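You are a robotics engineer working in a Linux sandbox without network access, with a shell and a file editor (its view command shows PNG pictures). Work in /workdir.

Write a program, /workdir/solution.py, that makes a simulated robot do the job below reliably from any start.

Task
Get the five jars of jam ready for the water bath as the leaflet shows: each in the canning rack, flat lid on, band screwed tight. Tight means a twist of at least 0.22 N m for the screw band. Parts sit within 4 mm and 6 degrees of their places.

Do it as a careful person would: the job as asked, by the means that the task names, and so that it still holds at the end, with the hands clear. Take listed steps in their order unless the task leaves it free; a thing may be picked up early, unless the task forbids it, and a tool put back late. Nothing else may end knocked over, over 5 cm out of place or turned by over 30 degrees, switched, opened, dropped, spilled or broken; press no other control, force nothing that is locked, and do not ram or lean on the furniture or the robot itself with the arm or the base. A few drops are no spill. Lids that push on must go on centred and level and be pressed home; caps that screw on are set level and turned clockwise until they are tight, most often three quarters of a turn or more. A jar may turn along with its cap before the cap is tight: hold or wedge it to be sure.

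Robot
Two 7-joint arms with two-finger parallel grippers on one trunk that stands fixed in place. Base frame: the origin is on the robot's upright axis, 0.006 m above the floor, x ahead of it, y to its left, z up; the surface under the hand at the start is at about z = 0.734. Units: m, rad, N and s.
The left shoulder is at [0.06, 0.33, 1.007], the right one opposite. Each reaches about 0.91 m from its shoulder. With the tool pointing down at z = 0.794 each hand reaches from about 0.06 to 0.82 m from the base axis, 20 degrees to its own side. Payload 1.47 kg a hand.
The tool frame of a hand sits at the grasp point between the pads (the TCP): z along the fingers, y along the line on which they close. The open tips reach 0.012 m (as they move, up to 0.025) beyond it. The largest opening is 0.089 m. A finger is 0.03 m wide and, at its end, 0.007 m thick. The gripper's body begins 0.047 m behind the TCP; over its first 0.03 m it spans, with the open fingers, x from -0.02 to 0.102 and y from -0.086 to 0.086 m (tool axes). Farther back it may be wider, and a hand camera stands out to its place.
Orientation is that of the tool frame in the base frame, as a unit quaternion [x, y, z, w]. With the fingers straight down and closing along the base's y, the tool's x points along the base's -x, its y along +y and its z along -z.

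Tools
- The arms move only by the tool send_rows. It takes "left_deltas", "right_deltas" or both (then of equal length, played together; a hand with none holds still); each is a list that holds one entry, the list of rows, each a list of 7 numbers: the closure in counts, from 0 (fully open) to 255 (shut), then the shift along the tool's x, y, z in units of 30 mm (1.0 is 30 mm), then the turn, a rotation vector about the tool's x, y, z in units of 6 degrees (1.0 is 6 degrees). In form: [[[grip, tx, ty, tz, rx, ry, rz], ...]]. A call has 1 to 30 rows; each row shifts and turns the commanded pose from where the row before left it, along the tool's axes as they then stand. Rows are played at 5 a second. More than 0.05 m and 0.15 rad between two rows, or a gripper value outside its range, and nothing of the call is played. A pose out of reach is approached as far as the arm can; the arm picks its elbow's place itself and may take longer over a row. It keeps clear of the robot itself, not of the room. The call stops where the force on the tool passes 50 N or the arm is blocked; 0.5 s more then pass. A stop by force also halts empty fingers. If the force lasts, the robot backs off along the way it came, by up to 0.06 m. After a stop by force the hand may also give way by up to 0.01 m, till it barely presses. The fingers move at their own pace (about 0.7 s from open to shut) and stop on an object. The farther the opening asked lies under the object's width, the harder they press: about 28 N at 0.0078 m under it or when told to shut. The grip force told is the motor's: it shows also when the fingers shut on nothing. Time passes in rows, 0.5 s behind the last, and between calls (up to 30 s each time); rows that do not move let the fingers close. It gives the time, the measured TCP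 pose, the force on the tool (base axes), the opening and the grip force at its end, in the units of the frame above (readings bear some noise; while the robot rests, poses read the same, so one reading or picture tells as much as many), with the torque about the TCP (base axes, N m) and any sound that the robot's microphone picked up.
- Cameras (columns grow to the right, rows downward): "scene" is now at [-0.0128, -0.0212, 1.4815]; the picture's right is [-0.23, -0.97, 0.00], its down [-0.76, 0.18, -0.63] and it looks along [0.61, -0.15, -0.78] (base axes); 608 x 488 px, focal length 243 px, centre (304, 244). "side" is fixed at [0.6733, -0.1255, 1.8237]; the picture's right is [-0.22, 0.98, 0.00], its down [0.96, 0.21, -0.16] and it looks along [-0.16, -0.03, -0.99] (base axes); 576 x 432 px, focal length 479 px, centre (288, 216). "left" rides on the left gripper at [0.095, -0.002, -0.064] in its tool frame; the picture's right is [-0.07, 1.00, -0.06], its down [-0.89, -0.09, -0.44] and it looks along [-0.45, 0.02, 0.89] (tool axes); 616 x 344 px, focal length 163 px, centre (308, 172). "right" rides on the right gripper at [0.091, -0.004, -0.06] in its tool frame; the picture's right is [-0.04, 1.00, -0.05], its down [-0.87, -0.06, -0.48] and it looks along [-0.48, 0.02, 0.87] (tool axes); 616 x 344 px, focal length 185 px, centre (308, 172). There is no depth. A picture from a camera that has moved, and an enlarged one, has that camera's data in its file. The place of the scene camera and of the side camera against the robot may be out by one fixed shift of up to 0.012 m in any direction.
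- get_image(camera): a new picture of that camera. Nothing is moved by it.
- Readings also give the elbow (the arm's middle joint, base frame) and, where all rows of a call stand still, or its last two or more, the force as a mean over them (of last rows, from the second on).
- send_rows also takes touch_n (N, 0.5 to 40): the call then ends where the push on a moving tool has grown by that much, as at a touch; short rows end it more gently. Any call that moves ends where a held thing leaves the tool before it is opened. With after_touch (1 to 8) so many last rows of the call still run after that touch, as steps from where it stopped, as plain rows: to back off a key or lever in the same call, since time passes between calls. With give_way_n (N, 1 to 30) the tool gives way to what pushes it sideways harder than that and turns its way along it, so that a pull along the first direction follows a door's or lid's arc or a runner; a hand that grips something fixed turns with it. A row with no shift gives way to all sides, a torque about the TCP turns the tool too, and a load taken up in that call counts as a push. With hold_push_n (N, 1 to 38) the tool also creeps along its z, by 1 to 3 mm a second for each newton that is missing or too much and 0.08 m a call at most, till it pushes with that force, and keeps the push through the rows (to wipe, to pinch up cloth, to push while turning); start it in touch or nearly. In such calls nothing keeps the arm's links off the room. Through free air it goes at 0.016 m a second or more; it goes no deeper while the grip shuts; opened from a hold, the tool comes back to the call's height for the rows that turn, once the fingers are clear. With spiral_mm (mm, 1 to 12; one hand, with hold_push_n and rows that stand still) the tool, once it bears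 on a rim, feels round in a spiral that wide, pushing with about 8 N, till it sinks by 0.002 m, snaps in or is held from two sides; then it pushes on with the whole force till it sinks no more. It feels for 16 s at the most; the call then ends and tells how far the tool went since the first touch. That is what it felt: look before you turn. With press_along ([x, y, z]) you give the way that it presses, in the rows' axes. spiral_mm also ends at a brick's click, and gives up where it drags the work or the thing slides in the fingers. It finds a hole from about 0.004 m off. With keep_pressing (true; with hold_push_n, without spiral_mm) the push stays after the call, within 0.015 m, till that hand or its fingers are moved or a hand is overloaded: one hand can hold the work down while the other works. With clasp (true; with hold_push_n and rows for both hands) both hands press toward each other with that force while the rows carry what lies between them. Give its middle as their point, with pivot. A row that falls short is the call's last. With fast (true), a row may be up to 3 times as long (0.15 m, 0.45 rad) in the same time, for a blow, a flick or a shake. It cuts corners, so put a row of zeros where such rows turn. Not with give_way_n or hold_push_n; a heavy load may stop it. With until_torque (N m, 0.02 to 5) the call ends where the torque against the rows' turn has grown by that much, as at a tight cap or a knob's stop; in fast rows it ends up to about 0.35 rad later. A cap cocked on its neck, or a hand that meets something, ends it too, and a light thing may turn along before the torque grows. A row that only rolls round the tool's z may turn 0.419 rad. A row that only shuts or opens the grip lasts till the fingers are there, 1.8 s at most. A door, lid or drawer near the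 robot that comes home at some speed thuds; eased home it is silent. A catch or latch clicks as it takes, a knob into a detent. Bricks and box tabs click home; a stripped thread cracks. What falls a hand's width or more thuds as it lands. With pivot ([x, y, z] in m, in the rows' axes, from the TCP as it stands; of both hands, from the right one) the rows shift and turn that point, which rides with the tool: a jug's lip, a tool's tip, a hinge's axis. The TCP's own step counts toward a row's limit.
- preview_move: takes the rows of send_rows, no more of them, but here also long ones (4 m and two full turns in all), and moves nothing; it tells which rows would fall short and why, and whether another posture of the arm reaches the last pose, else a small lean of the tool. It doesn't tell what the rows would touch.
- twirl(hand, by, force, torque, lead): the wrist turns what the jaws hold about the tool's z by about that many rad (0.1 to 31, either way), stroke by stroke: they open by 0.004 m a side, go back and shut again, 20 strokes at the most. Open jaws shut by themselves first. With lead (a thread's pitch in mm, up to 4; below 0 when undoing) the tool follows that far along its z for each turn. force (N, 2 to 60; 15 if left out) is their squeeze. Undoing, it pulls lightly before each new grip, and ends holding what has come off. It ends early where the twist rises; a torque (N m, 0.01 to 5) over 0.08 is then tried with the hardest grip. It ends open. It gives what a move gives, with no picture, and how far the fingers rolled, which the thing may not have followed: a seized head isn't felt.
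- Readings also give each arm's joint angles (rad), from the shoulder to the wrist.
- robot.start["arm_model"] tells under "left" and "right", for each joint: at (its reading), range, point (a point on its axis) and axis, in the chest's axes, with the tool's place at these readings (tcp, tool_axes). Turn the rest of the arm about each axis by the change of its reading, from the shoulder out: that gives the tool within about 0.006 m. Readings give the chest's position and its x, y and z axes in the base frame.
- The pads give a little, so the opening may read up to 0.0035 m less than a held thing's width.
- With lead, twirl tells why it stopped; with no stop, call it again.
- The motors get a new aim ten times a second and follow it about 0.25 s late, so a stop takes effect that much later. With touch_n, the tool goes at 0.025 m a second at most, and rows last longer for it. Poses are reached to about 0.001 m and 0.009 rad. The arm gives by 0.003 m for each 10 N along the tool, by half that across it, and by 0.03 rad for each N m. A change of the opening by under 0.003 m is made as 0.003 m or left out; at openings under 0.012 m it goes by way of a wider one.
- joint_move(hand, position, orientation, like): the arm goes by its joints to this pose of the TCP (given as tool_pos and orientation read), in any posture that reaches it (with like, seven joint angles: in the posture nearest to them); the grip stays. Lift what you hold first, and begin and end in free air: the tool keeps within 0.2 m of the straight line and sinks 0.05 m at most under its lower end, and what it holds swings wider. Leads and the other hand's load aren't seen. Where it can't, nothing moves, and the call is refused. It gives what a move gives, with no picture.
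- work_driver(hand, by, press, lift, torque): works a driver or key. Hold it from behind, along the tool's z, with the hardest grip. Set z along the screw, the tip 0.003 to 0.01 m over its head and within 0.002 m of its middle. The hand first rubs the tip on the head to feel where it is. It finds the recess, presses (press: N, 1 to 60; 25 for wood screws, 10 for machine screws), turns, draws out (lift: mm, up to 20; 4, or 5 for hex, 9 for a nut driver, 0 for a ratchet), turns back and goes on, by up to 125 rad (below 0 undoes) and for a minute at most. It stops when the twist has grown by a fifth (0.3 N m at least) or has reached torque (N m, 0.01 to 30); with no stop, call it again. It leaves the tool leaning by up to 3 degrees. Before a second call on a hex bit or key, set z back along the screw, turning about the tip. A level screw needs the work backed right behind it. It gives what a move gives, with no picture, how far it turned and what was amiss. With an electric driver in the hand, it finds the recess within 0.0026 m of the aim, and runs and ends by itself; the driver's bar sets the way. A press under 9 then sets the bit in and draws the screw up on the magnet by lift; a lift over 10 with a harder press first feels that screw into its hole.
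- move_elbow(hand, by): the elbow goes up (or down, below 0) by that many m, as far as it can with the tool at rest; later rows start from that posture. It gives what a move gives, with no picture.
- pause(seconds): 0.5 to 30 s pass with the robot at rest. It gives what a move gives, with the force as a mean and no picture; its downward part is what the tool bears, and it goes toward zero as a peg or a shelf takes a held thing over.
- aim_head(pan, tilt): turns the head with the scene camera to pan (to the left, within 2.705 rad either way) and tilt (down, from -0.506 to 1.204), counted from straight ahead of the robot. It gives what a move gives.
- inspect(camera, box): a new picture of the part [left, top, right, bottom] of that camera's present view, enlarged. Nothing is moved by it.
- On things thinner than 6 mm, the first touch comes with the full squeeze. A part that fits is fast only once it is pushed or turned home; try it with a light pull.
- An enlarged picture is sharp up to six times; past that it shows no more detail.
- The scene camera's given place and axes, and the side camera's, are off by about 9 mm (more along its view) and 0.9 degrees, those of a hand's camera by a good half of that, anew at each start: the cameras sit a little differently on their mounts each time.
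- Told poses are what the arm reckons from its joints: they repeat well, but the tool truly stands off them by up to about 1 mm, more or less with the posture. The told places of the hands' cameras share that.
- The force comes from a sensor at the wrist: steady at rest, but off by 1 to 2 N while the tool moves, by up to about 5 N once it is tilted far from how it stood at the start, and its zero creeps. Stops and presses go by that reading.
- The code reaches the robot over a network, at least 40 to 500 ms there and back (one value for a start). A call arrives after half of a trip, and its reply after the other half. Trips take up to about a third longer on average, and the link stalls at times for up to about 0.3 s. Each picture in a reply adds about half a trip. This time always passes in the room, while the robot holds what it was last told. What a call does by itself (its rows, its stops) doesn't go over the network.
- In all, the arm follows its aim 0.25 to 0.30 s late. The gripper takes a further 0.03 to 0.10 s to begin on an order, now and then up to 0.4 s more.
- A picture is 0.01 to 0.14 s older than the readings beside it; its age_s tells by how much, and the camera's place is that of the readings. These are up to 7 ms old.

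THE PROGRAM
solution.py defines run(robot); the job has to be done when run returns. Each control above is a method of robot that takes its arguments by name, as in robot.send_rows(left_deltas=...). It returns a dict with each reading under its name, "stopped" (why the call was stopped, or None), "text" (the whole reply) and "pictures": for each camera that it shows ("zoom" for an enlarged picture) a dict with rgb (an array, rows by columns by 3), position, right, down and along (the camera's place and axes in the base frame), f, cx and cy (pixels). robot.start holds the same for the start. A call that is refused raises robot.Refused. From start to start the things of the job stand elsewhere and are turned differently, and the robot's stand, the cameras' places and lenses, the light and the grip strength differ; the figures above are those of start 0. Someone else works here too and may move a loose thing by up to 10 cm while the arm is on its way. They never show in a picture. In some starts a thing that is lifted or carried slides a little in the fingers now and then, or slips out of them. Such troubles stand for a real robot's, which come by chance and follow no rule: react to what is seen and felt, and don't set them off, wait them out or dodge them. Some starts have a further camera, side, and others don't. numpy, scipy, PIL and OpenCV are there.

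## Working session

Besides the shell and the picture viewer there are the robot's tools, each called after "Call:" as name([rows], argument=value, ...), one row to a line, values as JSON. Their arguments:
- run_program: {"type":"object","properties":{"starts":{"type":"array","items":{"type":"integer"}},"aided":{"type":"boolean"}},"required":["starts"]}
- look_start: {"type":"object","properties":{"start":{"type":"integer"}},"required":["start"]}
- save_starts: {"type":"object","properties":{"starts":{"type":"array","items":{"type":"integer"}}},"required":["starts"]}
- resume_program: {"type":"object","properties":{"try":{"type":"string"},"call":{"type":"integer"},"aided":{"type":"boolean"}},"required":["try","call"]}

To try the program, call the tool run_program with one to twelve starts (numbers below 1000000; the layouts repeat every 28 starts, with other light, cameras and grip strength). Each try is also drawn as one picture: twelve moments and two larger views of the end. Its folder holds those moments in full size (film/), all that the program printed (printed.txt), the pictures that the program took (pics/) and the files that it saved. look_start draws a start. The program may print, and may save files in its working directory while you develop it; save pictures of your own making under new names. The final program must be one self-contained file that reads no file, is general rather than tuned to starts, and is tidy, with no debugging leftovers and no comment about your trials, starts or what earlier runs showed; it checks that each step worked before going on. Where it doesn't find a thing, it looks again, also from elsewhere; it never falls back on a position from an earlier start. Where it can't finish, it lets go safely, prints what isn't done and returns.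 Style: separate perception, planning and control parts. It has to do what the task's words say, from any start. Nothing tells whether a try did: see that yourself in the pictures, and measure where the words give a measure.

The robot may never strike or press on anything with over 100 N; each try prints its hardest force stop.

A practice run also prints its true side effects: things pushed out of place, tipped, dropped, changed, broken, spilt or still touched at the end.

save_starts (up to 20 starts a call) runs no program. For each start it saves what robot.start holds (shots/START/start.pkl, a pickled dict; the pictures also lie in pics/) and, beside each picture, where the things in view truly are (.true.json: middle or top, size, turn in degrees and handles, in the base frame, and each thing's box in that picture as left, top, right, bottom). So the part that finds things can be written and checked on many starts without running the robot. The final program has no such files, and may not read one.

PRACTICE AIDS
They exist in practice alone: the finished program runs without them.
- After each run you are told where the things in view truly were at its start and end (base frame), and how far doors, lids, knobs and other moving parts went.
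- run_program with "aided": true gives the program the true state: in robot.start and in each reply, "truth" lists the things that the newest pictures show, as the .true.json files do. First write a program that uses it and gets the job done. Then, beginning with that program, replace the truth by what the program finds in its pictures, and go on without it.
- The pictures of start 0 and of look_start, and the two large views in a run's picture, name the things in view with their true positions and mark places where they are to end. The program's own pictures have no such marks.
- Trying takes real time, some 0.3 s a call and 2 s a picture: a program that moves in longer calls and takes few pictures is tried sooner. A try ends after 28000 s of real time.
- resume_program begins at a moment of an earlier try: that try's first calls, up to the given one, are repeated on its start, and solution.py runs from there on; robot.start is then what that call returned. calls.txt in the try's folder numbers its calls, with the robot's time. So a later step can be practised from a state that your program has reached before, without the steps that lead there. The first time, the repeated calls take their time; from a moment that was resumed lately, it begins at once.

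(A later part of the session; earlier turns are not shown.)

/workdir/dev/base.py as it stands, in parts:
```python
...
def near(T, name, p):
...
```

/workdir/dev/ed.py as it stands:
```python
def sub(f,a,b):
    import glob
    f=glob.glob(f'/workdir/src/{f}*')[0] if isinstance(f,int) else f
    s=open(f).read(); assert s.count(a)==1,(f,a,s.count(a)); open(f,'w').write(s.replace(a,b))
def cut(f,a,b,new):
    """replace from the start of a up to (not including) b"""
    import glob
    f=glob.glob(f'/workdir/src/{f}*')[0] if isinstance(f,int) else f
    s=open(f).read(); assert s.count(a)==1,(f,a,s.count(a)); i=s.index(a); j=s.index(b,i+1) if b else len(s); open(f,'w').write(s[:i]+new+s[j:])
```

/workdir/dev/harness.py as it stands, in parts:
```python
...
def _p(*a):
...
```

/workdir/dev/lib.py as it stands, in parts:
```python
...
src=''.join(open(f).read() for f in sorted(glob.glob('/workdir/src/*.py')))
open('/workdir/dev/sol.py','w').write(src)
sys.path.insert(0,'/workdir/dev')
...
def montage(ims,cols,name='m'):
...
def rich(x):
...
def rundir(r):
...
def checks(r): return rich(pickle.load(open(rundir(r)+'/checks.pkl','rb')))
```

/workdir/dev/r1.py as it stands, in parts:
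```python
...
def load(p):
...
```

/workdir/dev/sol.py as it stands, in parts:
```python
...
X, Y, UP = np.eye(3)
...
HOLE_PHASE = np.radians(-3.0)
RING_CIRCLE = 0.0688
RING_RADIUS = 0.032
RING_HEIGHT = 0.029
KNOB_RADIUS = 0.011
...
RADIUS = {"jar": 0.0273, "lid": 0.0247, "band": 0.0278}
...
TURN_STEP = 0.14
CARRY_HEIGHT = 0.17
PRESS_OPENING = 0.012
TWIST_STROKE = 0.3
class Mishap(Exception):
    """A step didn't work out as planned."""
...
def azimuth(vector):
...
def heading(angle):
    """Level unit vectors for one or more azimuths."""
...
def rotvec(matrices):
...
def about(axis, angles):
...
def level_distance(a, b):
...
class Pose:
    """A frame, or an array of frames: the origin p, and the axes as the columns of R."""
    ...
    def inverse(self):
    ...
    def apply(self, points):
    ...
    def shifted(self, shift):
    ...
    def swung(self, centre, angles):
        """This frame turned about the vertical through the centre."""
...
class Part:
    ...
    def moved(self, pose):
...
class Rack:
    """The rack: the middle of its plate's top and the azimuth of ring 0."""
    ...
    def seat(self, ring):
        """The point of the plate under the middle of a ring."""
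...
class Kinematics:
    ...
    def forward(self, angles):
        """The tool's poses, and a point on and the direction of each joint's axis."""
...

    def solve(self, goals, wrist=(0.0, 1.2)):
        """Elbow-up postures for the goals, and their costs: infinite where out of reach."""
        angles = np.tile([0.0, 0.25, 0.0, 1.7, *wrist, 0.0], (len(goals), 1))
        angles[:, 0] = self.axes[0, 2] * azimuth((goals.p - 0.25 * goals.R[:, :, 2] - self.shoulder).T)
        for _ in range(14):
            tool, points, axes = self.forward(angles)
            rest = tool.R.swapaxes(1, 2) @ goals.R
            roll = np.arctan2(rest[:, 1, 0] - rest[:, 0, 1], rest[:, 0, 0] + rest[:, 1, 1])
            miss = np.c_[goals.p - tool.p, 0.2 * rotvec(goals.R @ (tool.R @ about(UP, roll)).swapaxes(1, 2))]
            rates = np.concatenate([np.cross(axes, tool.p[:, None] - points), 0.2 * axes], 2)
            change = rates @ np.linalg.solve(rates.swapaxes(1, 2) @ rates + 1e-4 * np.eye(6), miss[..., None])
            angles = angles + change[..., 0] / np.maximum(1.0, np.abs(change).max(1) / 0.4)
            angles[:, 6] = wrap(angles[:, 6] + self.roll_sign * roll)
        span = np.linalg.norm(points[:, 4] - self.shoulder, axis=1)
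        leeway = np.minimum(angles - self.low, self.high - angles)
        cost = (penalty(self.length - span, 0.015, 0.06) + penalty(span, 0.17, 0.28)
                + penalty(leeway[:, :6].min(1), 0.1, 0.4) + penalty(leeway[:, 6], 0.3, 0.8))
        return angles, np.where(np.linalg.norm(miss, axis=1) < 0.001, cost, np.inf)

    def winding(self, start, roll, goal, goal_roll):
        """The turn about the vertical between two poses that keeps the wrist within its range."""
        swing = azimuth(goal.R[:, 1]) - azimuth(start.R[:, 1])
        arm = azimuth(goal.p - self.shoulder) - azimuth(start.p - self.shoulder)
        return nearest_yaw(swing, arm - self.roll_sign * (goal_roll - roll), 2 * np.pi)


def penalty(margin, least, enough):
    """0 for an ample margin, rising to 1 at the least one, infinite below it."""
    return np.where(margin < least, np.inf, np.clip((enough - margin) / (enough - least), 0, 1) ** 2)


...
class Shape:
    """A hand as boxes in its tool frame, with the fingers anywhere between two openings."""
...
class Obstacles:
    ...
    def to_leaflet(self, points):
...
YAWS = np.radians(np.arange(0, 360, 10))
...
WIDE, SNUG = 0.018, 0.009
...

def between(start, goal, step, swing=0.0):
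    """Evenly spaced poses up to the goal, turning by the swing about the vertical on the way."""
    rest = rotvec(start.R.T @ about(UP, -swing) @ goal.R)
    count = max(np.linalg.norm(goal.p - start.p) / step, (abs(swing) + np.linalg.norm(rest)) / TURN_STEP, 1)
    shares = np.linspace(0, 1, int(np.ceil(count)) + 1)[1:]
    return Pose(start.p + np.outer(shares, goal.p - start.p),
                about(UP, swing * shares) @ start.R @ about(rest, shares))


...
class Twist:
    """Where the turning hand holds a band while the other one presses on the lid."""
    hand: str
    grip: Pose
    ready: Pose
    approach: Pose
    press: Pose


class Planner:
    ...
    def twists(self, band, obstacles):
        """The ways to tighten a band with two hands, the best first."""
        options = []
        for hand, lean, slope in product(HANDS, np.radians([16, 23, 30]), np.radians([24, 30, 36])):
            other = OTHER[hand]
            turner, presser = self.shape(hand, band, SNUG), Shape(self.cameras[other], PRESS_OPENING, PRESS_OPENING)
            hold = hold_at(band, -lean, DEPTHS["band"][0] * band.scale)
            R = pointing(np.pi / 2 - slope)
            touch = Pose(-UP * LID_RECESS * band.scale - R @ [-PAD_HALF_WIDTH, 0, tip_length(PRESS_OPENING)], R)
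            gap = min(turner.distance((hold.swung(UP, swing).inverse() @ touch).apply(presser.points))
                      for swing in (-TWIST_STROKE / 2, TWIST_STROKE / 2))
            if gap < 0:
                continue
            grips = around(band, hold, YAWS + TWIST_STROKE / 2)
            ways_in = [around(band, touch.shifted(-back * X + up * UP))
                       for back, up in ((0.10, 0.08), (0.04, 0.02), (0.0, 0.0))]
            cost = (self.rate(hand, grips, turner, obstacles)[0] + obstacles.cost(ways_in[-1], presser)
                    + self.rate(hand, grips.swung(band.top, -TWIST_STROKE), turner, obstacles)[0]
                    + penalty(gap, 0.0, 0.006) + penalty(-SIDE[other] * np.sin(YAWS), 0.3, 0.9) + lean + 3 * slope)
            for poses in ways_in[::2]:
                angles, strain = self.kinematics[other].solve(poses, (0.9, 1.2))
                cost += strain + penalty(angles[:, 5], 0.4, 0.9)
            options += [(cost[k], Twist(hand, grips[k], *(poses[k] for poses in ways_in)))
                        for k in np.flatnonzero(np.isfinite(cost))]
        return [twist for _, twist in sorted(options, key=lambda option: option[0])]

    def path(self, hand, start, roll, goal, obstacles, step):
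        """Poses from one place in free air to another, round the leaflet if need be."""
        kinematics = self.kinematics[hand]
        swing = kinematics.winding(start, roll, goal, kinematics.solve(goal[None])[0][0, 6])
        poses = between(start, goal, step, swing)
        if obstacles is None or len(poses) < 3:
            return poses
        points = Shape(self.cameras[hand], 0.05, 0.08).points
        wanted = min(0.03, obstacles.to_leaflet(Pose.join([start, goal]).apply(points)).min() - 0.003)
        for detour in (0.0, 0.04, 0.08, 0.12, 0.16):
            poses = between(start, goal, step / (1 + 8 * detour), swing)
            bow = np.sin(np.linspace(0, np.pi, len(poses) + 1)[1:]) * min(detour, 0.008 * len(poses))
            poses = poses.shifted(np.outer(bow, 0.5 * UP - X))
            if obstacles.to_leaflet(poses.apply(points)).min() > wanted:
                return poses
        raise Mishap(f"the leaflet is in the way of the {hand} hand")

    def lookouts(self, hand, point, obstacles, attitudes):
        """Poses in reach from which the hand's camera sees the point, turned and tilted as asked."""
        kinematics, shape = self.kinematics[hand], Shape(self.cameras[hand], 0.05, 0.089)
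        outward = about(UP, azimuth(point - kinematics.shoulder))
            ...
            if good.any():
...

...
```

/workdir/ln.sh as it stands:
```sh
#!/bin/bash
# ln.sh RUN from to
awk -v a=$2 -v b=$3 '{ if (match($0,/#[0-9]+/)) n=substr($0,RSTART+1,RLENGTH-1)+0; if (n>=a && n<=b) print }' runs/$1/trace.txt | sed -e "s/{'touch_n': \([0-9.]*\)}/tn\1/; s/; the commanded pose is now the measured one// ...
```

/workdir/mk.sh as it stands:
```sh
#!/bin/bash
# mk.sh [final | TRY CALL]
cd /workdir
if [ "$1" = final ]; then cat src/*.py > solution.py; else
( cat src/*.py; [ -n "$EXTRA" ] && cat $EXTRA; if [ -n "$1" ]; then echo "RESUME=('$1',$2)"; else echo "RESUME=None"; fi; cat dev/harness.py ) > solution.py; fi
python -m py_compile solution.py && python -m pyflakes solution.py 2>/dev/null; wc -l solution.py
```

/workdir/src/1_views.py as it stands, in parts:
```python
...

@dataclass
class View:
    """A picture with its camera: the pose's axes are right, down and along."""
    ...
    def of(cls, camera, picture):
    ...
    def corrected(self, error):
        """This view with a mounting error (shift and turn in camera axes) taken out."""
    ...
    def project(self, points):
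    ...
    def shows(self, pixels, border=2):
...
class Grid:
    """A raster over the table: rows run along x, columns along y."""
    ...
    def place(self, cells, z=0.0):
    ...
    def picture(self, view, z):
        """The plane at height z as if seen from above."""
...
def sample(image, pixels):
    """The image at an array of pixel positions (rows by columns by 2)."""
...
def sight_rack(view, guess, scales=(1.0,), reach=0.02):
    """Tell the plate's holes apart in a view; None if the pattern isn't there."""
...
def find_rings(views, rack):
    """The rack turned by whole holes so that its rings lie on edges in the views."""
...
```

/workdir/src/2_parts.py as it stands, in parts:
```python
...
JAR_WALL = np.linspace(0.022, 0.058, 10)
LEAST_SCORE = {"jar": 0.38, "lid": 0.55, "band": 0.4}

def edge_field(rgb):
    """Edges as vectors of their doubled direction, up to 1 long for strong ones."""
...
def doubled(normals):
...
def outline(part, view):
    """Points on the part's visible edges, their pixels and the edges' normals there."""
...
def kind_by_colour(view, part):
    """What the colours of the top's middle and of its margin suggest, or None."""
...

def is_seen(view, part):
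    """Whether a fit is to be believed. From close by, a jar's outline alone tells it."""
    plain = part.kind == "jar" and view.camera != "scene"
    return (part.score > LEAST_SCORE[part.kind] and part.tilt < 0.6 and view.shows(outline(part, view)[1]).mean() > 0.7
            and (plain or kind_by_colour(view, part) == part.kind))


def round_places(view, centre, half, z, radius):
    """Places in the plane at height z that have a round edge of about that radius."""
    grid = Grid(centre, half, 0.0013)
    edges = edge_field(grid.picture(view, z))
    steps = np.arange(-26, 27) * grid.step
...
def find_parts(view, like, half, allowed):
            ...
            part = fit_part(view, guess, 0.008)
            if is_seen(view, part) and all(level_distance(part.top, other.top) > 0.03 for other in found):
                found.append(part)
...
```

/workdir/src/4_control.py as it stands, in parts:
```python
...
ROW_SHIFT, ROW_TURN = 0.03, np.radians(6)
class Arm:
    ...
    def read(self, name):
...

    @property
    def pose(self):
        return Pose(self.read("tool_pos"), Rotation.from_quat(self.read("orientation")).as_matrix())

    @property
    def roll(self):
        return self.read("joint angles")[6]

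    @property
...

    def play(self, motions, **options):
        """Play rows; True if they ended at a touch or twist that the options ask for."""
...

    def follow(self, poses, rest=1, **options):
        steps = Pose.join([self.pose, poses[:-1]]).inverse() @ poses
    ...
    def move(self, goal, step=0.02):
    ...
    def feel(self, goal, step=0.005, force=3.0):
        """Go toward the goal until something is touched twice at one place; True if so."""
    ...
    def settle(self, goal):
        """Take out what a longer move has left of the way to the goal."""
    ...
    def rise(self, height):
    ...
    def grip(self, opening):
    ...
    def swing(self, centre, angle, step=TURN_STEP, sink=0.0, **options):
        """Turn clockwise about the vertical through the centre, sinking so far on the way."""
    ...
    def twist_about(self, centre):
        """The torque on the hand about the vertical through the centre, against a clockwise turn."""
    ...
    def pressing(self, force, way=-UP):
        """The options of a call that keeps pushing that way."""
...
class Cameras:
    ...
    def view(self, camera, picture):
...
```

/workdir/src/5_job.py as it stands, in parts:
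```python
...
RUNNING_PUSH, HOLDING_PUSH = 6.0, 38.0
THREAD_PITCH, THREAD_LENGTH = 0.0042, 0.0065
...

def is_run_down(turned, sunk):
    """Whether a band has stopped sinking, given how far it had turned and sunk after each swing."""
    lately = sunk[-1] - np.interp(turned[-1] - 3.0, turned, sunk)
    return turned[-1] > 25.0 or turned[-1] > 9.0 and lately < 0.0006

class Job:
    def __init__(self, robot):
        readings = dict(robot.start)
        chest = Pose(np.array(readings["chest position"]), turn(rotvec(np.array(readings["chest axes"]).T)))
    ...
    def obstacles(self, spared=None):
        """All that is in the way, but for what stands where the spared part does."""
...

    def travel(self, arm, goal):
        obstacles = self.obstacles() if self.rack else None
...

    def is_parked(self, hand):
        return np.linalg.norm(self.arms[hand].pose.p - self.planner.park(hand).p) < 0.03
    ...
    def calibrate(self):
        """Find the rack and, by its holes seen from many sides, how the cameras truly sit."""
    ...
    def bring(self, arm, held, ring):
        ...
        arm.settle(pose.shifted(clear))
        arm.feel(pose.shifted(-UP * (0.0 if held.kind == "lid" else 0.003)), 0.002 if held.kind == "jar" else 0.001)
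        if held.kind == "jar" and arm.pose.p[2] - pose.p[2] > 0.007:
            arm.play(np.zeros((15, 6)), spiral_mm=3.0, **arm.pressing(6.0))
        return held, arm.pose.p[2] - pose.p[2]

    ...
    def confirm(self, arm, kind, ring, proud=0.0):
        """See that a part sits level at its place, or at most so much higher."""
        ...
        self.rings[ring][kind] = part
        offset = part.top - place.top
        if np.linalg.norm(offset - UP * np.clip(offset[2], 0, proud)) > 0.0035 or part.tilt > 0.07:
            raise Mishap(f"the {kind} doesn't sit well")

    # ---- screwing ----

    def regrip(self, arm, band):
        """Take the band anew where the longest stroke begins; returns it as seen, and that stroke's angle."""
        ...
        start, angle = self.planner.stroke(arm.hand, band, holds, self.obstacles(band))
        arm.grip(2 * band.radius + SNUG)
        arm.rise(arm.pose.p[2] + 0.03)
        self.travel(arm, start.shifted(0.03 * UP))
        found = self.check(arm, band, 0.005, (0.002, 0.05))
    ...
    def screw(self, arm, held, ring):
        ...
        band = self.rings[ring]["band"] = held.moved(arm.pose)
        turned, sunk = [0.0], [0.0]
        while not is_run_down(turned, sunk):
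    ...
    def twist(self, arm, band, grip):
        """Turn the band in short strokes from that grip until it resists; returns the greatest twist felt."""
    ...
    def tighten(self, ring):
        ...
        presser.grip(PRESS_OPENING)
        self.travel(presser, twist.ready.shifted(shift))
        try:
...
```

```bash
cd /workdir && cat > dev/yaws.py <<'E'
from lib import *
C=pickle.load(open(rundir(sys.argv[1])+'/checks.pkl','rb'))
for c in C:
    p=rich(c['part'])
    if p.kind=='band' and c['truth'] and any(k in c['at'] for k in sys.argv[2:] or ['tighten']):
        o=[]
        for k in ('screw band','flat lid','canning jar','canning rack'):
            ts=[t for t in c['truth'] if t['name']==k]
            t=min(ts,key=lambda t:level_distance(t['centre'],p.top)) if ts else None
            o.append((t['yaw'],t['centre']) if t else None)
        print(c['n'],c['at'][-28:],o, 'rel',(o[2][0]-o[0][0])%360 if o[2] else None)
E
python dev/yaws.py 015_start3 tighten screw\>regrip screw\>confirm; ./ln.sh 015_start3 528 548 170 | grep -v settle; grep -m1 " rack " runs/015_start3/trace.txt runs/015_start2/trace.txt
```

```text
333 screw>regrip>check [(44.0, [0.572, -0.025, 0.806]), (-90.0, [0.573, -0.025, 0.809]), (-144.0, [0.572, -0.025, 0.777]), (-98.0, [0.623, -0.072, 0.765])] rel 172.0
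342 screw>confirm>check [(171.0, [0.573, -0.024, 0.805]), (157.0, [0.572, -0.025, 0.809]), (104.0, [0.573, -0.024, 0.777]), (-98.0, [0.623, -0.072, 0.765])] rel 293.0
375 screw>regrip>check [(139.0, [0.634, -0.14, 0.807]), (-126.0, [0.633, -0.14, 0.809]), (-12.0, [0.634, -0.14, 0.777]), (-98.0, [0.623, -0.072, 0.765])] rel 209.0
387 screw>regrip>check [(-162.0, [0.634, -0.141, 0.805]), (91.0, [0.634, -0.141, 0.809]), (-155.0, [0.634, -0.141, 0.777]), (-98.0, [0.623, -0.072, 0.765])] rel 7.0
396 screw>confirm>check [(-97.0, [0.634, -0.142, 0.805]), (156.0, [0.634, -0.141, 0.809]), (-90.0, [0.634, -0.142, 0.777]), (-98.0, [0.623, -0.072, 0.765])] rel 7.0
426 screw>regrip>check [(41.0, [0.692, -0.082, 0.807]), (-30.0, [0.692, -0.081, 0.809]), (136.0, [0.692, -0.082, 0.777]), (-98.0, [0.623, -0.072, 0.765])] rel 95.0
438 screw>regrip>check [(105.0, [0.692, -0.082, 0.805]), (-114.0, [0.692, -0.082, 0.809]), (53.0, [0.692, -0.082, 0.777]), (-98.0, [0.623, -0.072, 0.765])] rel 308.0
449 screw>regrip>check [(169.0, [0.693, -0.082, 0.805]), (-50.0, [0.693, -0.082, 0.809]), (117.0, [0.693, -0.082, 0.777]), (-98.0, [0.623, -0.072, 0.765])] rel 308.0
461 screw>regrip>check [(-131.0, [0.693, -0.083, 0.805]), (11.0, [0.693, -0.083, 0.809]), (178.0, [0.693, -0.083, 0.777]), (-98.0, [0.623, -0.072, 0.765])] rel 309.0
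469 screw>confirm>check [(28.0, [0.694, -0.083, 0.805]), (170.0, [0.694, -0.084, 0.809]), (-23.0, [0.694, -0.083, 0.777]), (-98.0, [0.623, -0.072, 0.765])] rel 309.0
502 screw>regrip>check [(98.0, [0.561, -0.103, 0.807]), (-162.0, [0.561, -0.103, 0.809]), (-104.0, [0.561, -0.103, 0.777]), (-98.0, [0.623, -0.072, 0.765])] rel 158.0
514 screw>regrip>check [(158.0, [0.562, -0.104, 0.805]), (72.0, [0.562, -0.104, 0.809]), (130.0, [0.562, -0.104, 0.777]), (-98.0, [0.623, -0.072, 0.765])] rel 332.0
526 screw>regrip>check [(-135.0, [0.561, -0.103, 0.805]), (140.0, [0.561, -0.103, 0.809]), (-163.0, [0.561, -0.103, 0.777]), (-98.0, [0.623, -0.072, 0.765])] rel 332.0
538 screw>regrip>check [(-71.0, [0.559, -0.105, 0.805]), (-156.0, [0.559, -0.104, 0.809]), (-98.0, [0.559, -0.105, 0.777]), (-98.0, [0.623, -0.072, 0.765])] rel 333.0
548 screw>confirm>check [(-10.0, [0.559, -0.106, 0.805]), (-95.0, [0.558, -0.105, 0.809]), (-37.0, [0.559, -0.106, 0.777]), (-98.0, [0.623, -0.072, 0.765])] rel 333.0
583 screw>regrip>check [(9.0, [0.653, -0.009, 0.809]), (170.0, [0.653, -0.009, 0.809]), (-119.0, [0.653, -0.009, 0.777]), (-98.0, [0.623, -0.072, 0.765])] rel 232.0
595 screw>regrip>check [(69.0, [0.653, -0.01, 0.806]), (159.0, [0.653, -0.01, 0.809]), (-130.0, [0.653, -0.01, 0.777]), (-98.0, [0.623, -0.072, 0.765])] rel 161.0
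605 screw>confirm>check [(127.0, [0.654, -0.01, 0.805]), (-71.0, [0.654, -0.01, 0.809]), (0.0, [0.654, -0.01, 0.777]), (-98.0, [0.623, -0.072, 0.765])] rel 233.0
609 tighten>check [(28.0, [0.694, -0.084, 0.805]), (170.0, [0.694, -0.084, 0.809]), (-23.0, [0.694, -0.084, 0.777]), (-98.0, [0.623, -0.072, 0.765])] rel 309.0
634 tighten>confirm>check [(3.0, [0.694, -0.083, 0.805]), (150.0, [0.695, -0.084, 0.809]), (-43.0, [0.694, -0.083, 0.777]), (-98.0, [0.623, -0.072, 0.765])] rel 314.0
637 tighten>check [(127.0, [0.654, -0.01, 0.805]), (-71.0, [0.654, -0.01, 0.809]), (0.0, [0.654, -0.01, 0.777]), (-98.0, [0.623, -0.072, 0.765])] rel 233.0
662 tighten>confirm>check [(102.0, [0.655, -0.01, 0.805]), (-90.0, [0.656, -0.009, 0.809]), (-19.0, [0.655, -0.01, 0.777]), (-98.0, [0.623, -0.072, 0.765])] rel 239.0
666 tighten>check [(171.0, [0.574, -0.024, 0.805]), (157.0, [0.573, -0.024, 0.809]), (103.0, [0.574, -0.024, 0.777]), (-98.0, [0.623, -0.072, 0.765])] rel 292.0
702 tighten>confirm>check [(127.0, [0.574, -0.024, 0.805]), (120.0, [0.573, -0.025, 0.809]), (67.0, [0.574, -0.024, 0.777]), (-98.0, [0.624, -0.072, 0.765])] rel 300.0
707 tighten>check [(-10.0, [0.56, -0.105, 0.805]), (-96.0, [0.56, -0.105, 0.809]), (-38.0, [0.56, -0.105, 0.777]), (-98.0, [0.624, -0.072, 0.765])] rel 332.0
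719 tighten>check [(-97.0, [0.634, -0.142, 0.805]), (155.0, [0.635, -0.142, 0.809]), (-90.0, [0.634, -0.142, 0.777]), (-98.0, [0.624, -0.072, 0.765])] rel 7.0
750 tighten>confirm>check [(-132.0, [0.637, -0.143, 0.805]), (125.0, [0.637, -0.142, 0.809]), (-119.0, [0.637, -0.143, 0.777]), (-98.0, [0.624, -0.071, 0.765])] rel 13.0
#529 t1064 l screw>regrip>approach>feel 4 tn4.0 [0.56 -0.1034 0.8196] F [-0.1 -0.5 0.1] T [0.08 -0.04 0.02] o 0.0637 0.0 q [ 0.7 0.8 -0. 1.3 0. 1.1 2.6] 
#530 t1065 l screw>regrip>grip 1 [0.5599 -0.1037 0.8198] F [0.0 -0.8 0.0] T [0.03 -0.05 0.03] o 0.0552 27.3 q [ 0.7 0.8 -0. 1.3 0. 1.1 2.6] 
#531 t1069 l screw>swing 13 {'hold_push_n': 6.0} [0.5618 -0.1036 0.8194] F [-0.1 -1.6 5.0] T [0.06 -0.05 0.05] o 0.0552 27.2 q [ 0.5 0.8 0.3 1.3 -0.2 1.1 1. ] 
#532 t1072 l screw>swing 13 {'hold_push_n': 6.0} [0.561 -0.1052 0.8185] F [0.3 -0.5 5.7] T [0.18 -0.12 0.05] o 0.0547 27.4 q [ 0.4 0.9 0.6 1.2 -0.5 1.1 -0.6] 
#533 t1076 l screw>swing 13 {'hold_push_n': 6.0} [0.5581 -0.1048 0.818] F [0.3 -1.0 5.0] T [0.09 -0.05 0.05] o 0.0547 26.8 q [ 0.2 1. 0.8 1.2 -0.7 1.2 -2.3] 
#534 t1077 l screw>regrip>grip 1 [0.5579 -0.1048 0.8178] F [-0.1 -0.5 0.0] T [0.08 -0.04 0.02] o 0.0639 0.1 q [ 0.2 1. 0.8 1.2 -0.7 1.2 -2.3] 
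#535 t1079 l screw>regrip>rise>move 4 [0.5571 -0.1041 0.8438] F [-0.1 -0.6 -0.1] T [0.09 -0.03 0.01] o 0.0639 0.0 q [ 0.2 1. 0.8 1.2 -0.7 1.3 -2.3] 
#536 t1086 l screw>regrip>travel 30 [0.5575 -0.1034 0.8465] F [-0.4 -0.5 -0.1] T [0.08 -0.08 0.02] o 0.0639 0.0 q [ 0.6 0.8 0.1 1.3 -0.1 1.1 1.6] 
#537 t1088 l screw>regrip>travel 9 [0.5575 -0.1034 0.8474] F [-0.2 -0.5 0.0] T [0.08 -0.04 0.02] o 0.0639 0.1 q [ 0.8 0.8 -0.1 1.3 0.1 1.1 2.6] 
 #538 fit screw>regrip>check band [ 558.2 -105.1 811. ] moved [-0.1 -0.7 1.9] tilt 0.0 score 0.85 band | ERR [-0.8 -0.1 -1.2] tilt 0 yaw -71 jar -98.0
#541 t1093 l screw>regrip>approach>feel 4 tn4.0 [0.557 -0.105 0.8202] F [-0.2 -0.6 0.1] T [0.1 -0.05 0.02] o 0.0639 0.0 q [ 0.8 0.8 -0.1 1.3 0.1 1. 2.6] 
#542 t1094 l screw>regrip>grip 1 [0.5585 -0.1052 0.8211] F [2.5 -1.3 0.0] T [0.07 -0.13 -0.01] o 0.0552 26.9 q [ 0.8 0.8 -0.1 1.3 0.1 1. 2.6] 
#543 t1098 l screw>swing 13 {'hold_push_n': 6.0} [0.5583 -0.1059 0.8205] F [0.8 -0.5 6.3] T [0.15 0.0 0.07] o 0.0552 27.3 q [ 0.6 0.8 0.2 1.3 -0.2 1.1 1. ] 
#544 t1101 l screw>swing 13 {'hold_push_n': 6.0} [0.5585 -0.1049 0.82] F [1.2 0.3 6.1] T [0.09 -0.11 0.06] o 0.0552 27.7 q [ 0.4 0.9 0.5 1.2 -0.4 1.1 -0.6] 
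#545 t1104 l screw>swing 13 {'hold_push_n': 6.0} [0.5593 -0.1059 0.8197] F [2.1 -1.5 7.2] T [-0.06 -0.02 0.05] o 0.0552 27.5 q [ 0.3 1. 0.8 1.2 -0.7 1.2 -2.3] 
#546 t1106 l screw>grip 1 [0.5592 -0.1059 0.8196] F [-0.1 -0.6 0.1] T [0.09 -0.03 0.02] o 0.0644 0.2 q [ 0.3 1. 0.8 1.2 -0.7 1.2 -2.3] 
#547 t1108 l screw>rise>move 7 [0.5572 -0.1052 0.9034] F [0.0 -0.5 -0.3] T [0.08 -0.01 0.01] o 0.0644 0.1 q [ 0.3 0.9 0.8 1.1 -0.6 1.4 -2.3] 
 #548 fit screw>confirm>check band [ 558.3 -106.1 811.7] moved [-2.9 -2.3 -0.2] tilt 0.9 score 0.84 band | ERR [-0.7 0. -0.6] tilt 0 yaw -10 jar -37.0
!! TROUBLE #548 the band doesn't sit well
runs/015_start3/trace.txt:   #29 rack [622.1 -67.1 745.4] moved [-0.2  0.4  0. ] dyaw 0.0 s 0.988 | ERR [-0.9 -0.1 -0.5] -0.5
runs/015_start2/trace.txt:   #30 rack [611.4 -30.4 753.4] moved [-0.2  0.1  0. ] dyaw -0.0 s 0.988 | ERR [ 0.4  0.6 -0.5] -0.2
```

```bash
cd /workdir && cat > dev/t_ring.py <<'E'
from lib import *
ims=[]
for f in sorted(glob.glob('runs/01[23]_*/log.pkl'))[:2]:
    L=pickle.load(open(f,'rb'))
    T=[t for t in L[0]['truth'] if 'rack' in t['name']][0]
    V=lambda l:View.of(l['cam'],l['pic'])
    s0=sight_rack(V(L[1]),Rack(np.r_[T['centre'][:2],0.747],0,1.0),np.arange(0.86,1.2,0.02),0.04)
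    S=[s0]+[sight_rack(V(l),s0.rack,np.arange(0.9,1.11,0.02),0.045) for l in L if l['tag']=='calib']
    S=[s for s in S if s]
    rack,m=calibrate(S,s0.rack); vs=[s.view.corrected(m[s.view.camera]) for s in S]; rack=find_rings(vs,rack)
    # best view straight above a ring
    c=sorted([(level_distance(v.pose.p,rack.seat(r)),i,r) for i,v in enumerate(vs) for r in range(5) if v.shows(v.project(rack.seat(r)),40)])
    for d,i,r in c[:3]:
        g=Grid(rack.seat(r),0.045,0.0002); im=g.picture(vs[i],rack.centre[2]+RING_HEIGHT*rack.scale)
        for rad,col in ((RING_RADIUS,(0,255,0)),(RADIUS['jar'],(255,0,0))):
            for a in YAWS: cv2.circle(im,(int(225.5+rad*rack.scale/0.0002*np.cos(a)),int(225.5+rad*rack.scale/0.0002*np.sin(a))),1,col,-1)
        e=(vs[i].pose.p-rack.seat(r))/0.0002; cv2.circle(im,(int(225+e[1]),int(225+e[0])),4,(255,255,0),-1)
        e=(rack.centre-rack.seat(r))/0.0002/3; cv2.line(im,(225,225),(int(225+e[1]),int(225+e[0])),(0,255,255))
        ims.append(im)
montage(ims,3)
E
python dev/t_ring.py
```

```text
(no output)
```

View /workdir/pics/m.png

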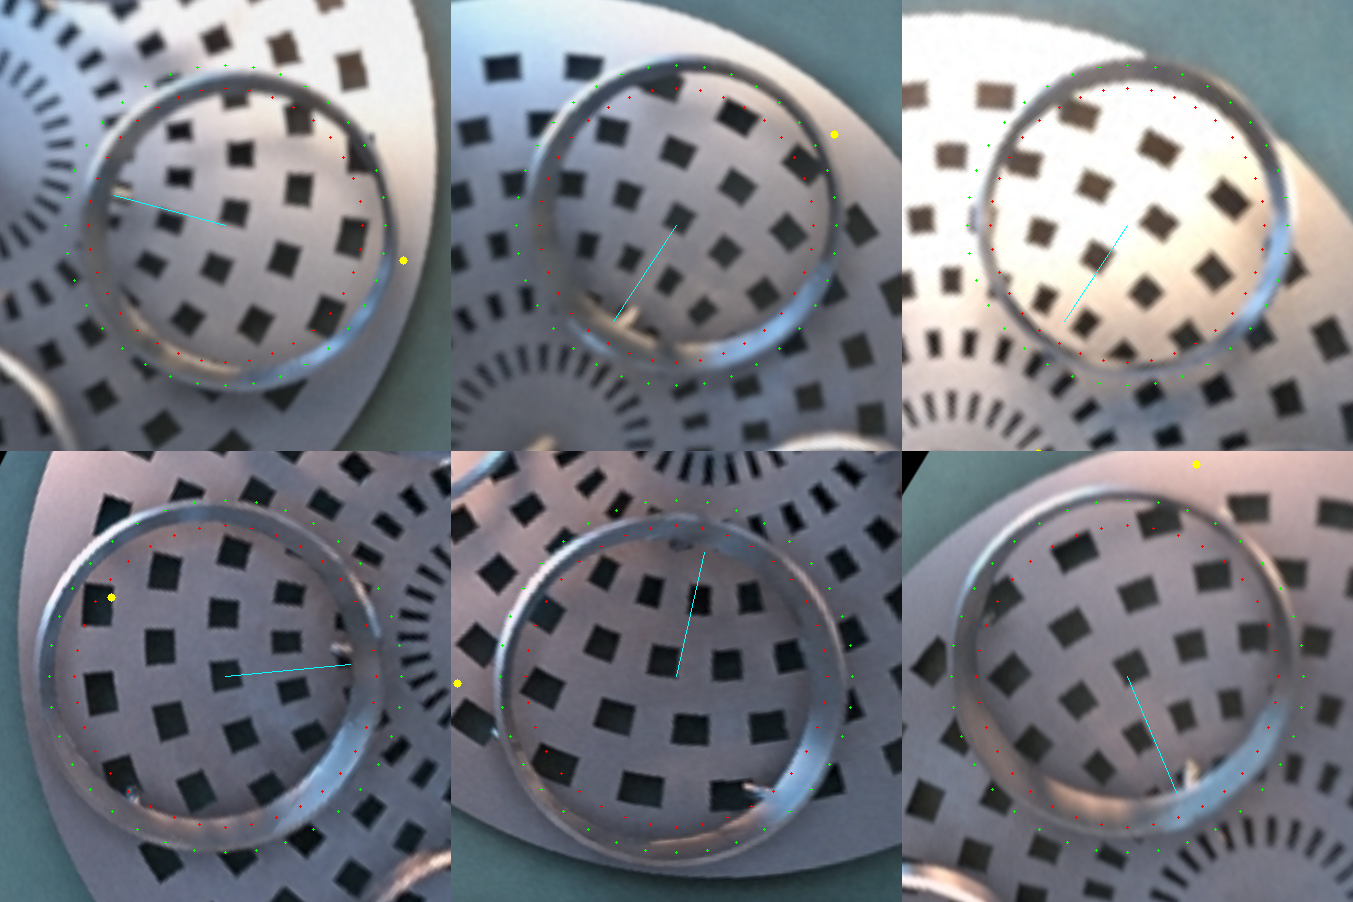

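```bash
cd /workdir && cat > dev/t_ring2.py <<'E'
from lib import *
from scipy.optimize import minimize
for f in sorted(glob.glob('runs/01[23]_*/log.pkl'))[:7]:
    L=pickle.load(open(f,'rb'))
    T=[t for t in L[0]['truth'] if 'rack' in t['name']][0]
    V=lambda l:View.of(l['cam'],l['pic'])
    s0=sight_rack(V(L[1]),Rack(np.r_[T['centre'][:2],0.747],0,1.0),np.arange(0.86,1.2,0.02),0.04)
    S=[s0]+[sight_rack(V(l),s0.rack,np.arange(0.9,1.11,0.02),0.045) for l in L if l['tag']=='calib']
    S=[s for s in S if s]
    rack,m=calibrate(S,s0.rack); vs=[s.view.corrected(m[s.view.camera]) for s in S]; rack=find_rings(vs,rack)
    vs=vs[1:]; E=[cv2.GaussianBlur(edge_field(v.rgb),(0,0),0.8) for v in vs]; a=np.linspace(0,2*np.pi,60,endpoint=False)
    def score(x):
        c,dy,r,h=x; tot=0
        for v,e in zip(vs,E):
            for k in range(5):
                mid=rack.centre+rack.scale*(c/1000*heading(rack.yaw+np.radians(dy)+k*2*np.pi/5)+UP*h/1000)
                P=mid+rack.scale*r/1000*heading(a); u=v.project(P); t=v.project(P+1e-4*heading(a+np.pi/2))-u; n=t[:,::-1]*[1,-1]/np.linalg.norm(t,axis=1,keepdims=True)
                tot+=(sample(e,u[None])[0]*doubled(n)).sum(1).mean()
        return -tot/len(vs)/5
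    x0=np.array([71.2,0,31.8,29]); r=minimize(score,x0,method='Nelder-Mead',options=dict(initial_simplex=np.vstack([x0,x0+np.eye(4)*0.7]),xatol=.02,fatol=1e-4))
    print(f,round(rack.scale,3),r.x,round(-r.fun,2))
E
python dev/t_ring2.py
```

```text
runs/012_start0/log.pkl 1.001 [71.53 -0.01 31.21 27.63] 0.48
runs/012_start5/log.pkl 1.103 [71.39 -0.05 31.25 27.78] 0.53
runs/012_start9/log.pkl 0.996 [71.53 -0.04 31.48 27.14] 0.56
runs/013_start31/log.pkl 0.983 [71.38 -0.06 31.44 27.76] 0.52
runs/013_start39/log.pkl 1.067 [71.38 -0.03 31.31 27.86] 0.53
runs/013_start41/log.pkl 0.952 [71.46 -0.04 31.35 27.52] 0.5
runs/013_start43/log.pkl 1.096 [71.31 -0.   31.31 27.8 ] 0.55
```

```bash
cd /workdir && cat > /tmp/e.py <<'E'
import sys; sys.path.insert(0,'/workdir/dev')
from ed import *
sub(0,'RING_CIRCLE = 0.0688','RING_CIRCLE = 0.0714')
sub(0,'RING_HEIGHT = 0.029','RING_HEIGHT = 0.028')
cut(3,'''
    def winding(self''','''

def penalty''','')
cut(3,'def between(start','@dataclass\nclass Twist','''def between(start, goal, step):
    """Evenly spaced poses up to the goal."""
    rest = rotvec(start.R.T @ goal.R)
    count = max(np.linalg.norm(goal.p - start.p) / step, np.linalg.norm(rest) / TURN_STEP, 1)
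    shares = np.linspace(0, 1, int(np.ceil(count)) + 1)[1:]
    return Pose(start.p + np.outer(shares, goal.p - start.p), start.R @ about(rest, shares))


''')
cut(3,'    def path(self','    def lookouts','''    def path(self, hand, start, goal, obstacles):
        """The postures by which an arm goes from one posture in free air to another, clear of things."""
        kinematics, skin = self.kinematics[hand], Shape(self.cameras[hand], 0.05, 0.08).points

        def is_clear(postures):
            poses = kinematics.forward(np.vstack([np.linspace(a, b, 15) for a, b in zip(postures, postures[1:])]))[0]
            room = obstacles.to_leaflet(poses.apply(skin)).min(1) if obstacles else np.ones(2)
            heights = poses.p[:, 2]
            return heights.min() > heights[[0, -1]].min() - 0.008 and room.min() > min(*room[[0, -1]], 0.03) - 0.003

        if is_clear([start, goal]):
            return [goal]
        halfway = (start + goal)[None] / 2
        for back, up in product((0.0, 0.04, 0.08, 0.12, 0.16), (0.02, 0.05, 0.09)):
            pose = kinematics.forward(halfway)[0].shifted(up * UP - back * X)
            (detour,), (cost,) = kinematics.solve(pose, halfway)
            if np.isfinite(cost) and is_clear([start, detour, goal]):
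                return [detour, goal]
        raise Mishap(f"there is no clear way for the {hand} hand")

''')
cut(3,'    def solve(self','        for _ in range(14):','''    def elbow_up(self, goals, wrist=0.0):
        """Rough postures for the goals, with the forearm rolled by the given angle."""
        angles = np.tile([0.0, 0.25, 0.0, 1.7, wrist, 1.2, 0.0], (len(goals), 1))
        angles[:, 0] = self.axes[0, 2] * azimuth((goals.p - 0.25 * goals.R[:, :, 2] - self.shoulder).T)
        return angles

    def solve(self, goals, near=None):
        """Postures for the goals, and their costs: infinite where out of reach."""
        angles = self.elbow_up(goals) if near is None else near
''')
sub(3,'''                angles, strain = self.kinematics[other].solve(poses, (0.9, 1.2))
''','''                angles, strain = self.kinematics[other].solve(poses, self.kinematics[other].elbow_up(poses, 0.9))
''')
sub(3,'''            for poses in ways_in[::2]:''','''            for poses in ways_in[::-2]:''')
sub(3,'''Twist(hand, grips[k], *(poses[k] for poses in ways_in)))''','''Twist(hand, grips[k], *(poses[k] for poses in ways_in), angles[k]))''')
sub(3,'''    press: Pose
''','''    press: Pose
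    posture: np.ndarray
''')
cut(5,'    def travel(self','    def is_parked','''    def travel(self, arm, goal, near=None):
        """Go through free air by the joints, to a posture with the elbow up unless another is given."""
        kinematics = self.planner.kinematics[arm.hand]
        (posture,), _ = kinematics.solve(goal[None], None if near is None else near[None])
        for detour in self.planner.path(arm.hand, arm.posture, posture, self.rack and self.obstacles())[:-1]:
            arm.go(kinematics.forward(detour[None])[0][0], detour)
        arm.go(goal, posture)

''')
sub(5,'self.travel(presser, twist.ready.shifted(shift))','self.travel(presser, twist.ready.shifted(shift), twist.posture)')
sub(4,'''    @property
    def roll(self):
        return self.read("joint angles")[6]
''','''    @property
    def posture(self):
        return self.read("joint angles")

    @property
    def roll(self):
        return self.posture[6]
''')
cut(4,'    def play(self','    def follow','''    def take_in(self, reply):
        """Note a move's readings; True if it ended at a touch or twist that was asked for."""
        self.readings.update(reply)
        if reply["stopped"] and "asked" not in reply["stopped"]:
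            raise Mishap(reply["stopped"])
        if "out of reach" in reply["text"]:
            raise Mishap(f"the {self.hand} hand fell short")
        return bool(reply["stopped"])

    def go(self, pose, posture):
        self.take_in(self.robot.joint_move(hand=self.hand, position=pose.p.tolist(), like=posture.tolist(),
                                           orientation=Rotation.from_matrix(np.array(pose.R)).as_quat().tolist()))

    def play(self, motions, **options):
        rows = [[self.closure, *map(float, motion)] for motion in motions]
        calls = [{f"{self.hand}_deltas": [rows[first:first + 30]]} for first in range(0, len(rows), 30)]
        return any(self.take_in(self.robot.send_rows(**call, **options)) for call in calls)

''')
cut(2,'def is_seen(view, part):','def round_places','''def is_seen(view, part):
    """Whether a fit is to be believed where such a part is expected. A bare jar has a lid's outline."""
    return (part.score > LEAST_SCORE and part.tilt < 0.6 and view.shows(outline(part, view)[1]).mean() > 0.7
            and not (part.kind == "lid" and kind_by_colour(view, part) == "jar"))


def is_certain(view, part):
    return is_seen(view, part) and part.score > CERTAIN_SCORE[part.kind] and kind_by_colour(view, part) == part.kind


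''')
sub(2,'''LEAST_SCORE = {"jar": 0.38, "lid": 0.55, "band": 0.4}''','''LEAST_SCORE = 0.35
CERTAIN_SCORE = {"jar": 0.38, "lid": 0.65, "band": 0.4}''')
sub(2,'if is_seen(view, part) and all(','if is_certain(view, part) and all(')
cut(5,'''

def is_run_down''','''

class Job:''','')
cut(5,'        turned, sunk = [0.0], [0.0]','        arm.grip(2 * band.radius + SNUG)\n        arm.rise(self.rack.table + CARRY_HEIGHT)\n        self.confirm(arm, "band"','''        turned = 0.0
        while True:
            proud = max(band.top[2] - place.top[2], 0.0)
            needed = 1.5 + 1.25 * 2 * np.pi * proud / THREAD_PITCH
            arm.swing(band.top, min(room, needed), rest=0, **arm.pressing(RUNNING_PUSH))
            turned += room
            if needed <= room or turned > 25.0:
                break
            band, room = self.regrip(arm, replace(held.moved(arm.pose), axis=UP))
            held = band.moved(arm.pose.inverse())
''')
sub(5,'''        offset = part.top - place.top
        if np.linalg.norm(offset - UP * np.clip(offset[2], 0, proud)) > 0.0035 or part.tilt > 0.07:''','''        offset = part.top - place.top
        if kind == "band":
            self.rings[ring].update({under: replace(self.rings[ring][under], top=np.r_[part.top[:2], self.rings[ring][under].top[2]])
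                                     for under in ("jar", "lid")})
            offset[:2] = 0.0
        if np.linalg.norm(offset - UP * np.clip(offset[2], 0, proud)) > 0.0035 or part.tilt > 0.07:''')
sub(5,'''        arm.feel(pose.shifted(-UP * (0.0 if held.kind == "lid" else 0.003)), 0.002 if held.kind == "jar" else 0.001)
        if held.kind == "jar" and arm.pose.p[2] - pose.p[2] > 0.007:
            arm.play(np.zeros((15, 6)), spiral_mm=3.0, **arm.pressing(6.0))
''','''        step, force = (0.002, 6.0) if held.kind == "jar" else (0.001, 3.0)
        arm.feel(pose.shifted(-UP * (0.001 if held.kind == "lid" else 0.003)), step, force)
''')
E
python /tmp/e.py && cat > dev/x_torque.py <<'E'

COUNT_DO = 2
def _open_rings(self, kind, _o=Job.open_rings):
    return _o(self, kind) if sum(kind in r for r in self.rings) < COUNT_DO else []
Job.open_rings = _open_rings
def _rel(self, arm, band, tag):
    rep = arm.robot.inspect(camera=arm.hand, box=[200, 100, 420, 340])
    o = []
    for k in ('screw band', 'flat lid', 'canning jar'):
        ts = [t for t in rep['truth'] if t['name'] == k]
        o.append(min(ts, key=lambda t: level_distance(t['centre'], band.top))['yaw'] if ts else np.nan)
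    _p('   REL', tag, o, 'rel', (o[2] - o[0]) % 360, 'lid', (o[2] - o[1]) % 360)
def _twist(self, arm, band, grip):
    _rel(self, arm, band, 'start')
    for way, lim in [(1, .2), (1, .24), (1, .28), (1, .32), (1, .36), (1, .4), (-1, .15), (-1, .2), (-1, .24), (-1, .28), (-1, .32)]:
        start = grip if way > 0 else grip.swung(band.top, -TWIST_STROKE)
        arm.move(start); arm.settle(start)
        slack = arm.twist_about(band.top)
        arm.grip(0.0)
        pv = arm.pose.inverse().apply(band.top)
        rows = np.tile(np.r_[0, 0, 0, arm.pose.R.T @ UP * -way * 0.02 / ROW_TURN], (15, 1))
        r = arm.play(rows, pivot=pv.tolist(), until_torque=lim)
        tw = arm.twist_about(band.top) - slack
        arm.grip(2 * band.radius + SNUG)
        _rel(self, arm, band, 'open %.3f way %d lim %.2f stop %s rest %.2f' % (PRESS_OPENING, way, lim, r, tw))
    globals()['PRESS_OPENING'] = 0.019
    return 0.3
Job.twist = _twist
E
EXTRA=dev/x_torque.py ./mk.sh; sed -n 1,60p dev/t_plan.py
```

```text
1670 solution.py
from lib import *
import json
class G:
    def __init__(s,z): s.z=z
    def height(s,p): return s.z
for s in map(int,sys.argv[1:]):
    things={}
    for f in glob.glob(f'shots/{s}/pics/*.true.json'):
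        for t in json.load(open(f))['things']: things[(t['name'],tuple(t['centre']))]=t
    d=pickle.load(open(f'shots/{s}/start.pkl','rb'))
    T=[t for t in things.values() if 'rack' in t['name']][0]; sc=T['size'][0]/.219
    rack=Rack(np.r_[T['centre'][:2],T['foot_top_z'][0]+.007*sc],np.radians(T['yaw']+90),sc)
    parts=[Part(NAMES[t['name']],t['centre']+UP*HEIGHT[NAMES[t['name']]]*sc/2,UP,sc) for t in things.values() if t['name'] in NAMES]
    chest=Pose(np.array(d['chest position']),np.array(d['chest axes']).T)
    P=Planner({h:Kinematics(d['arm_model'][h],chest) for h in HANDS},{h:np.array([.095,0,-.062]) for h in HANDS})
    leaf=Pose(np.r_[rack.centre[0]+.1095*sc+.03,rack.centre[1],rack.table],about(Y,.5))
    ob=lambda w=None:Obstacles(rack,[p for p in parts if p is not w and (w is None or level_distance(p.top,w.top)>0.01)],leaf,G(rack.table))
    print('==',s,rack.centre,round(sc,2))
    for k,h in (('jar',.0645),('lid',.0655),('band',.0675)):
        loose=[p for p in parts if p.kind==k]; places=[Part(k,rack.seat(r)+UP*h*sc,UP,sc) for r in range(5)]; out=[];t0=time.time()
        if len(sys.argv)>5: parts=[p for p in parts if p not in loose]; loose=[]
        while loose:
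            try: hand,i,j,c=P.transfer(loose,places,ob,None)
            except Mishap as e: print(e,[p.top for p in loose]); break
            p=loose.pop(i); q=places.pop(j)
            g=P.best_pose(hand,p,[(h,x) for (h,_),x in zip(holds_of(p),c)],WIDE,ob(p),0)
            o='%s%d'%(hand[0],np.degrees(np.arcsin(g.R[2,0])).round())
            if k=='band':
                try:
                    a1=P.stroke(hand,q,[Pose(p.top,np.eye(3)).inverse()@g],ob(q))[1]
                    st,a=P.stroke(hand,q,[hold_at(q,l,.012*sc) for l in LEANS[:5]],ob(q)); o+='(%d,%d@%d)'%(np.degrees(a1),np.degrees(a),np.degrees(np.arcsin(st.R[2,0])).round())
                except Mishap as e: o+=str(e)
            out.append(o); parts.remove(p); parts.append(q)
        parts+=places
        if out: print('  ',k,*out,'t%.1f'%(time.time()-t0))
    out=[];t0=time.time()
    for b in [p for p in parts if p.kind=='band' and level_distance(p.top,rack.centre)<.1]:
        tw=P.twists(b,ob(b))
        out.append('none' if not tw else '%s n%d A%d l%d e%d w%s'%(tw[0].hand[0],len(tw),np.degrees(azimuth(-tw[0].press.R[:,2])),np.degrees(np.arcsin(tw[0].grip.R[2,0])).round(),np.degrees(np.arcsin(-tw[0].press.R[2,2])).round(),P.kinematics[OTHER[tw[0].hand]].solve(tw[0].press[None],(.9,1.2))[0][0,4:].round(1)))
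    print('  ',*out,'t%.1f'%(time.time()-t0),sep=' | ')
```

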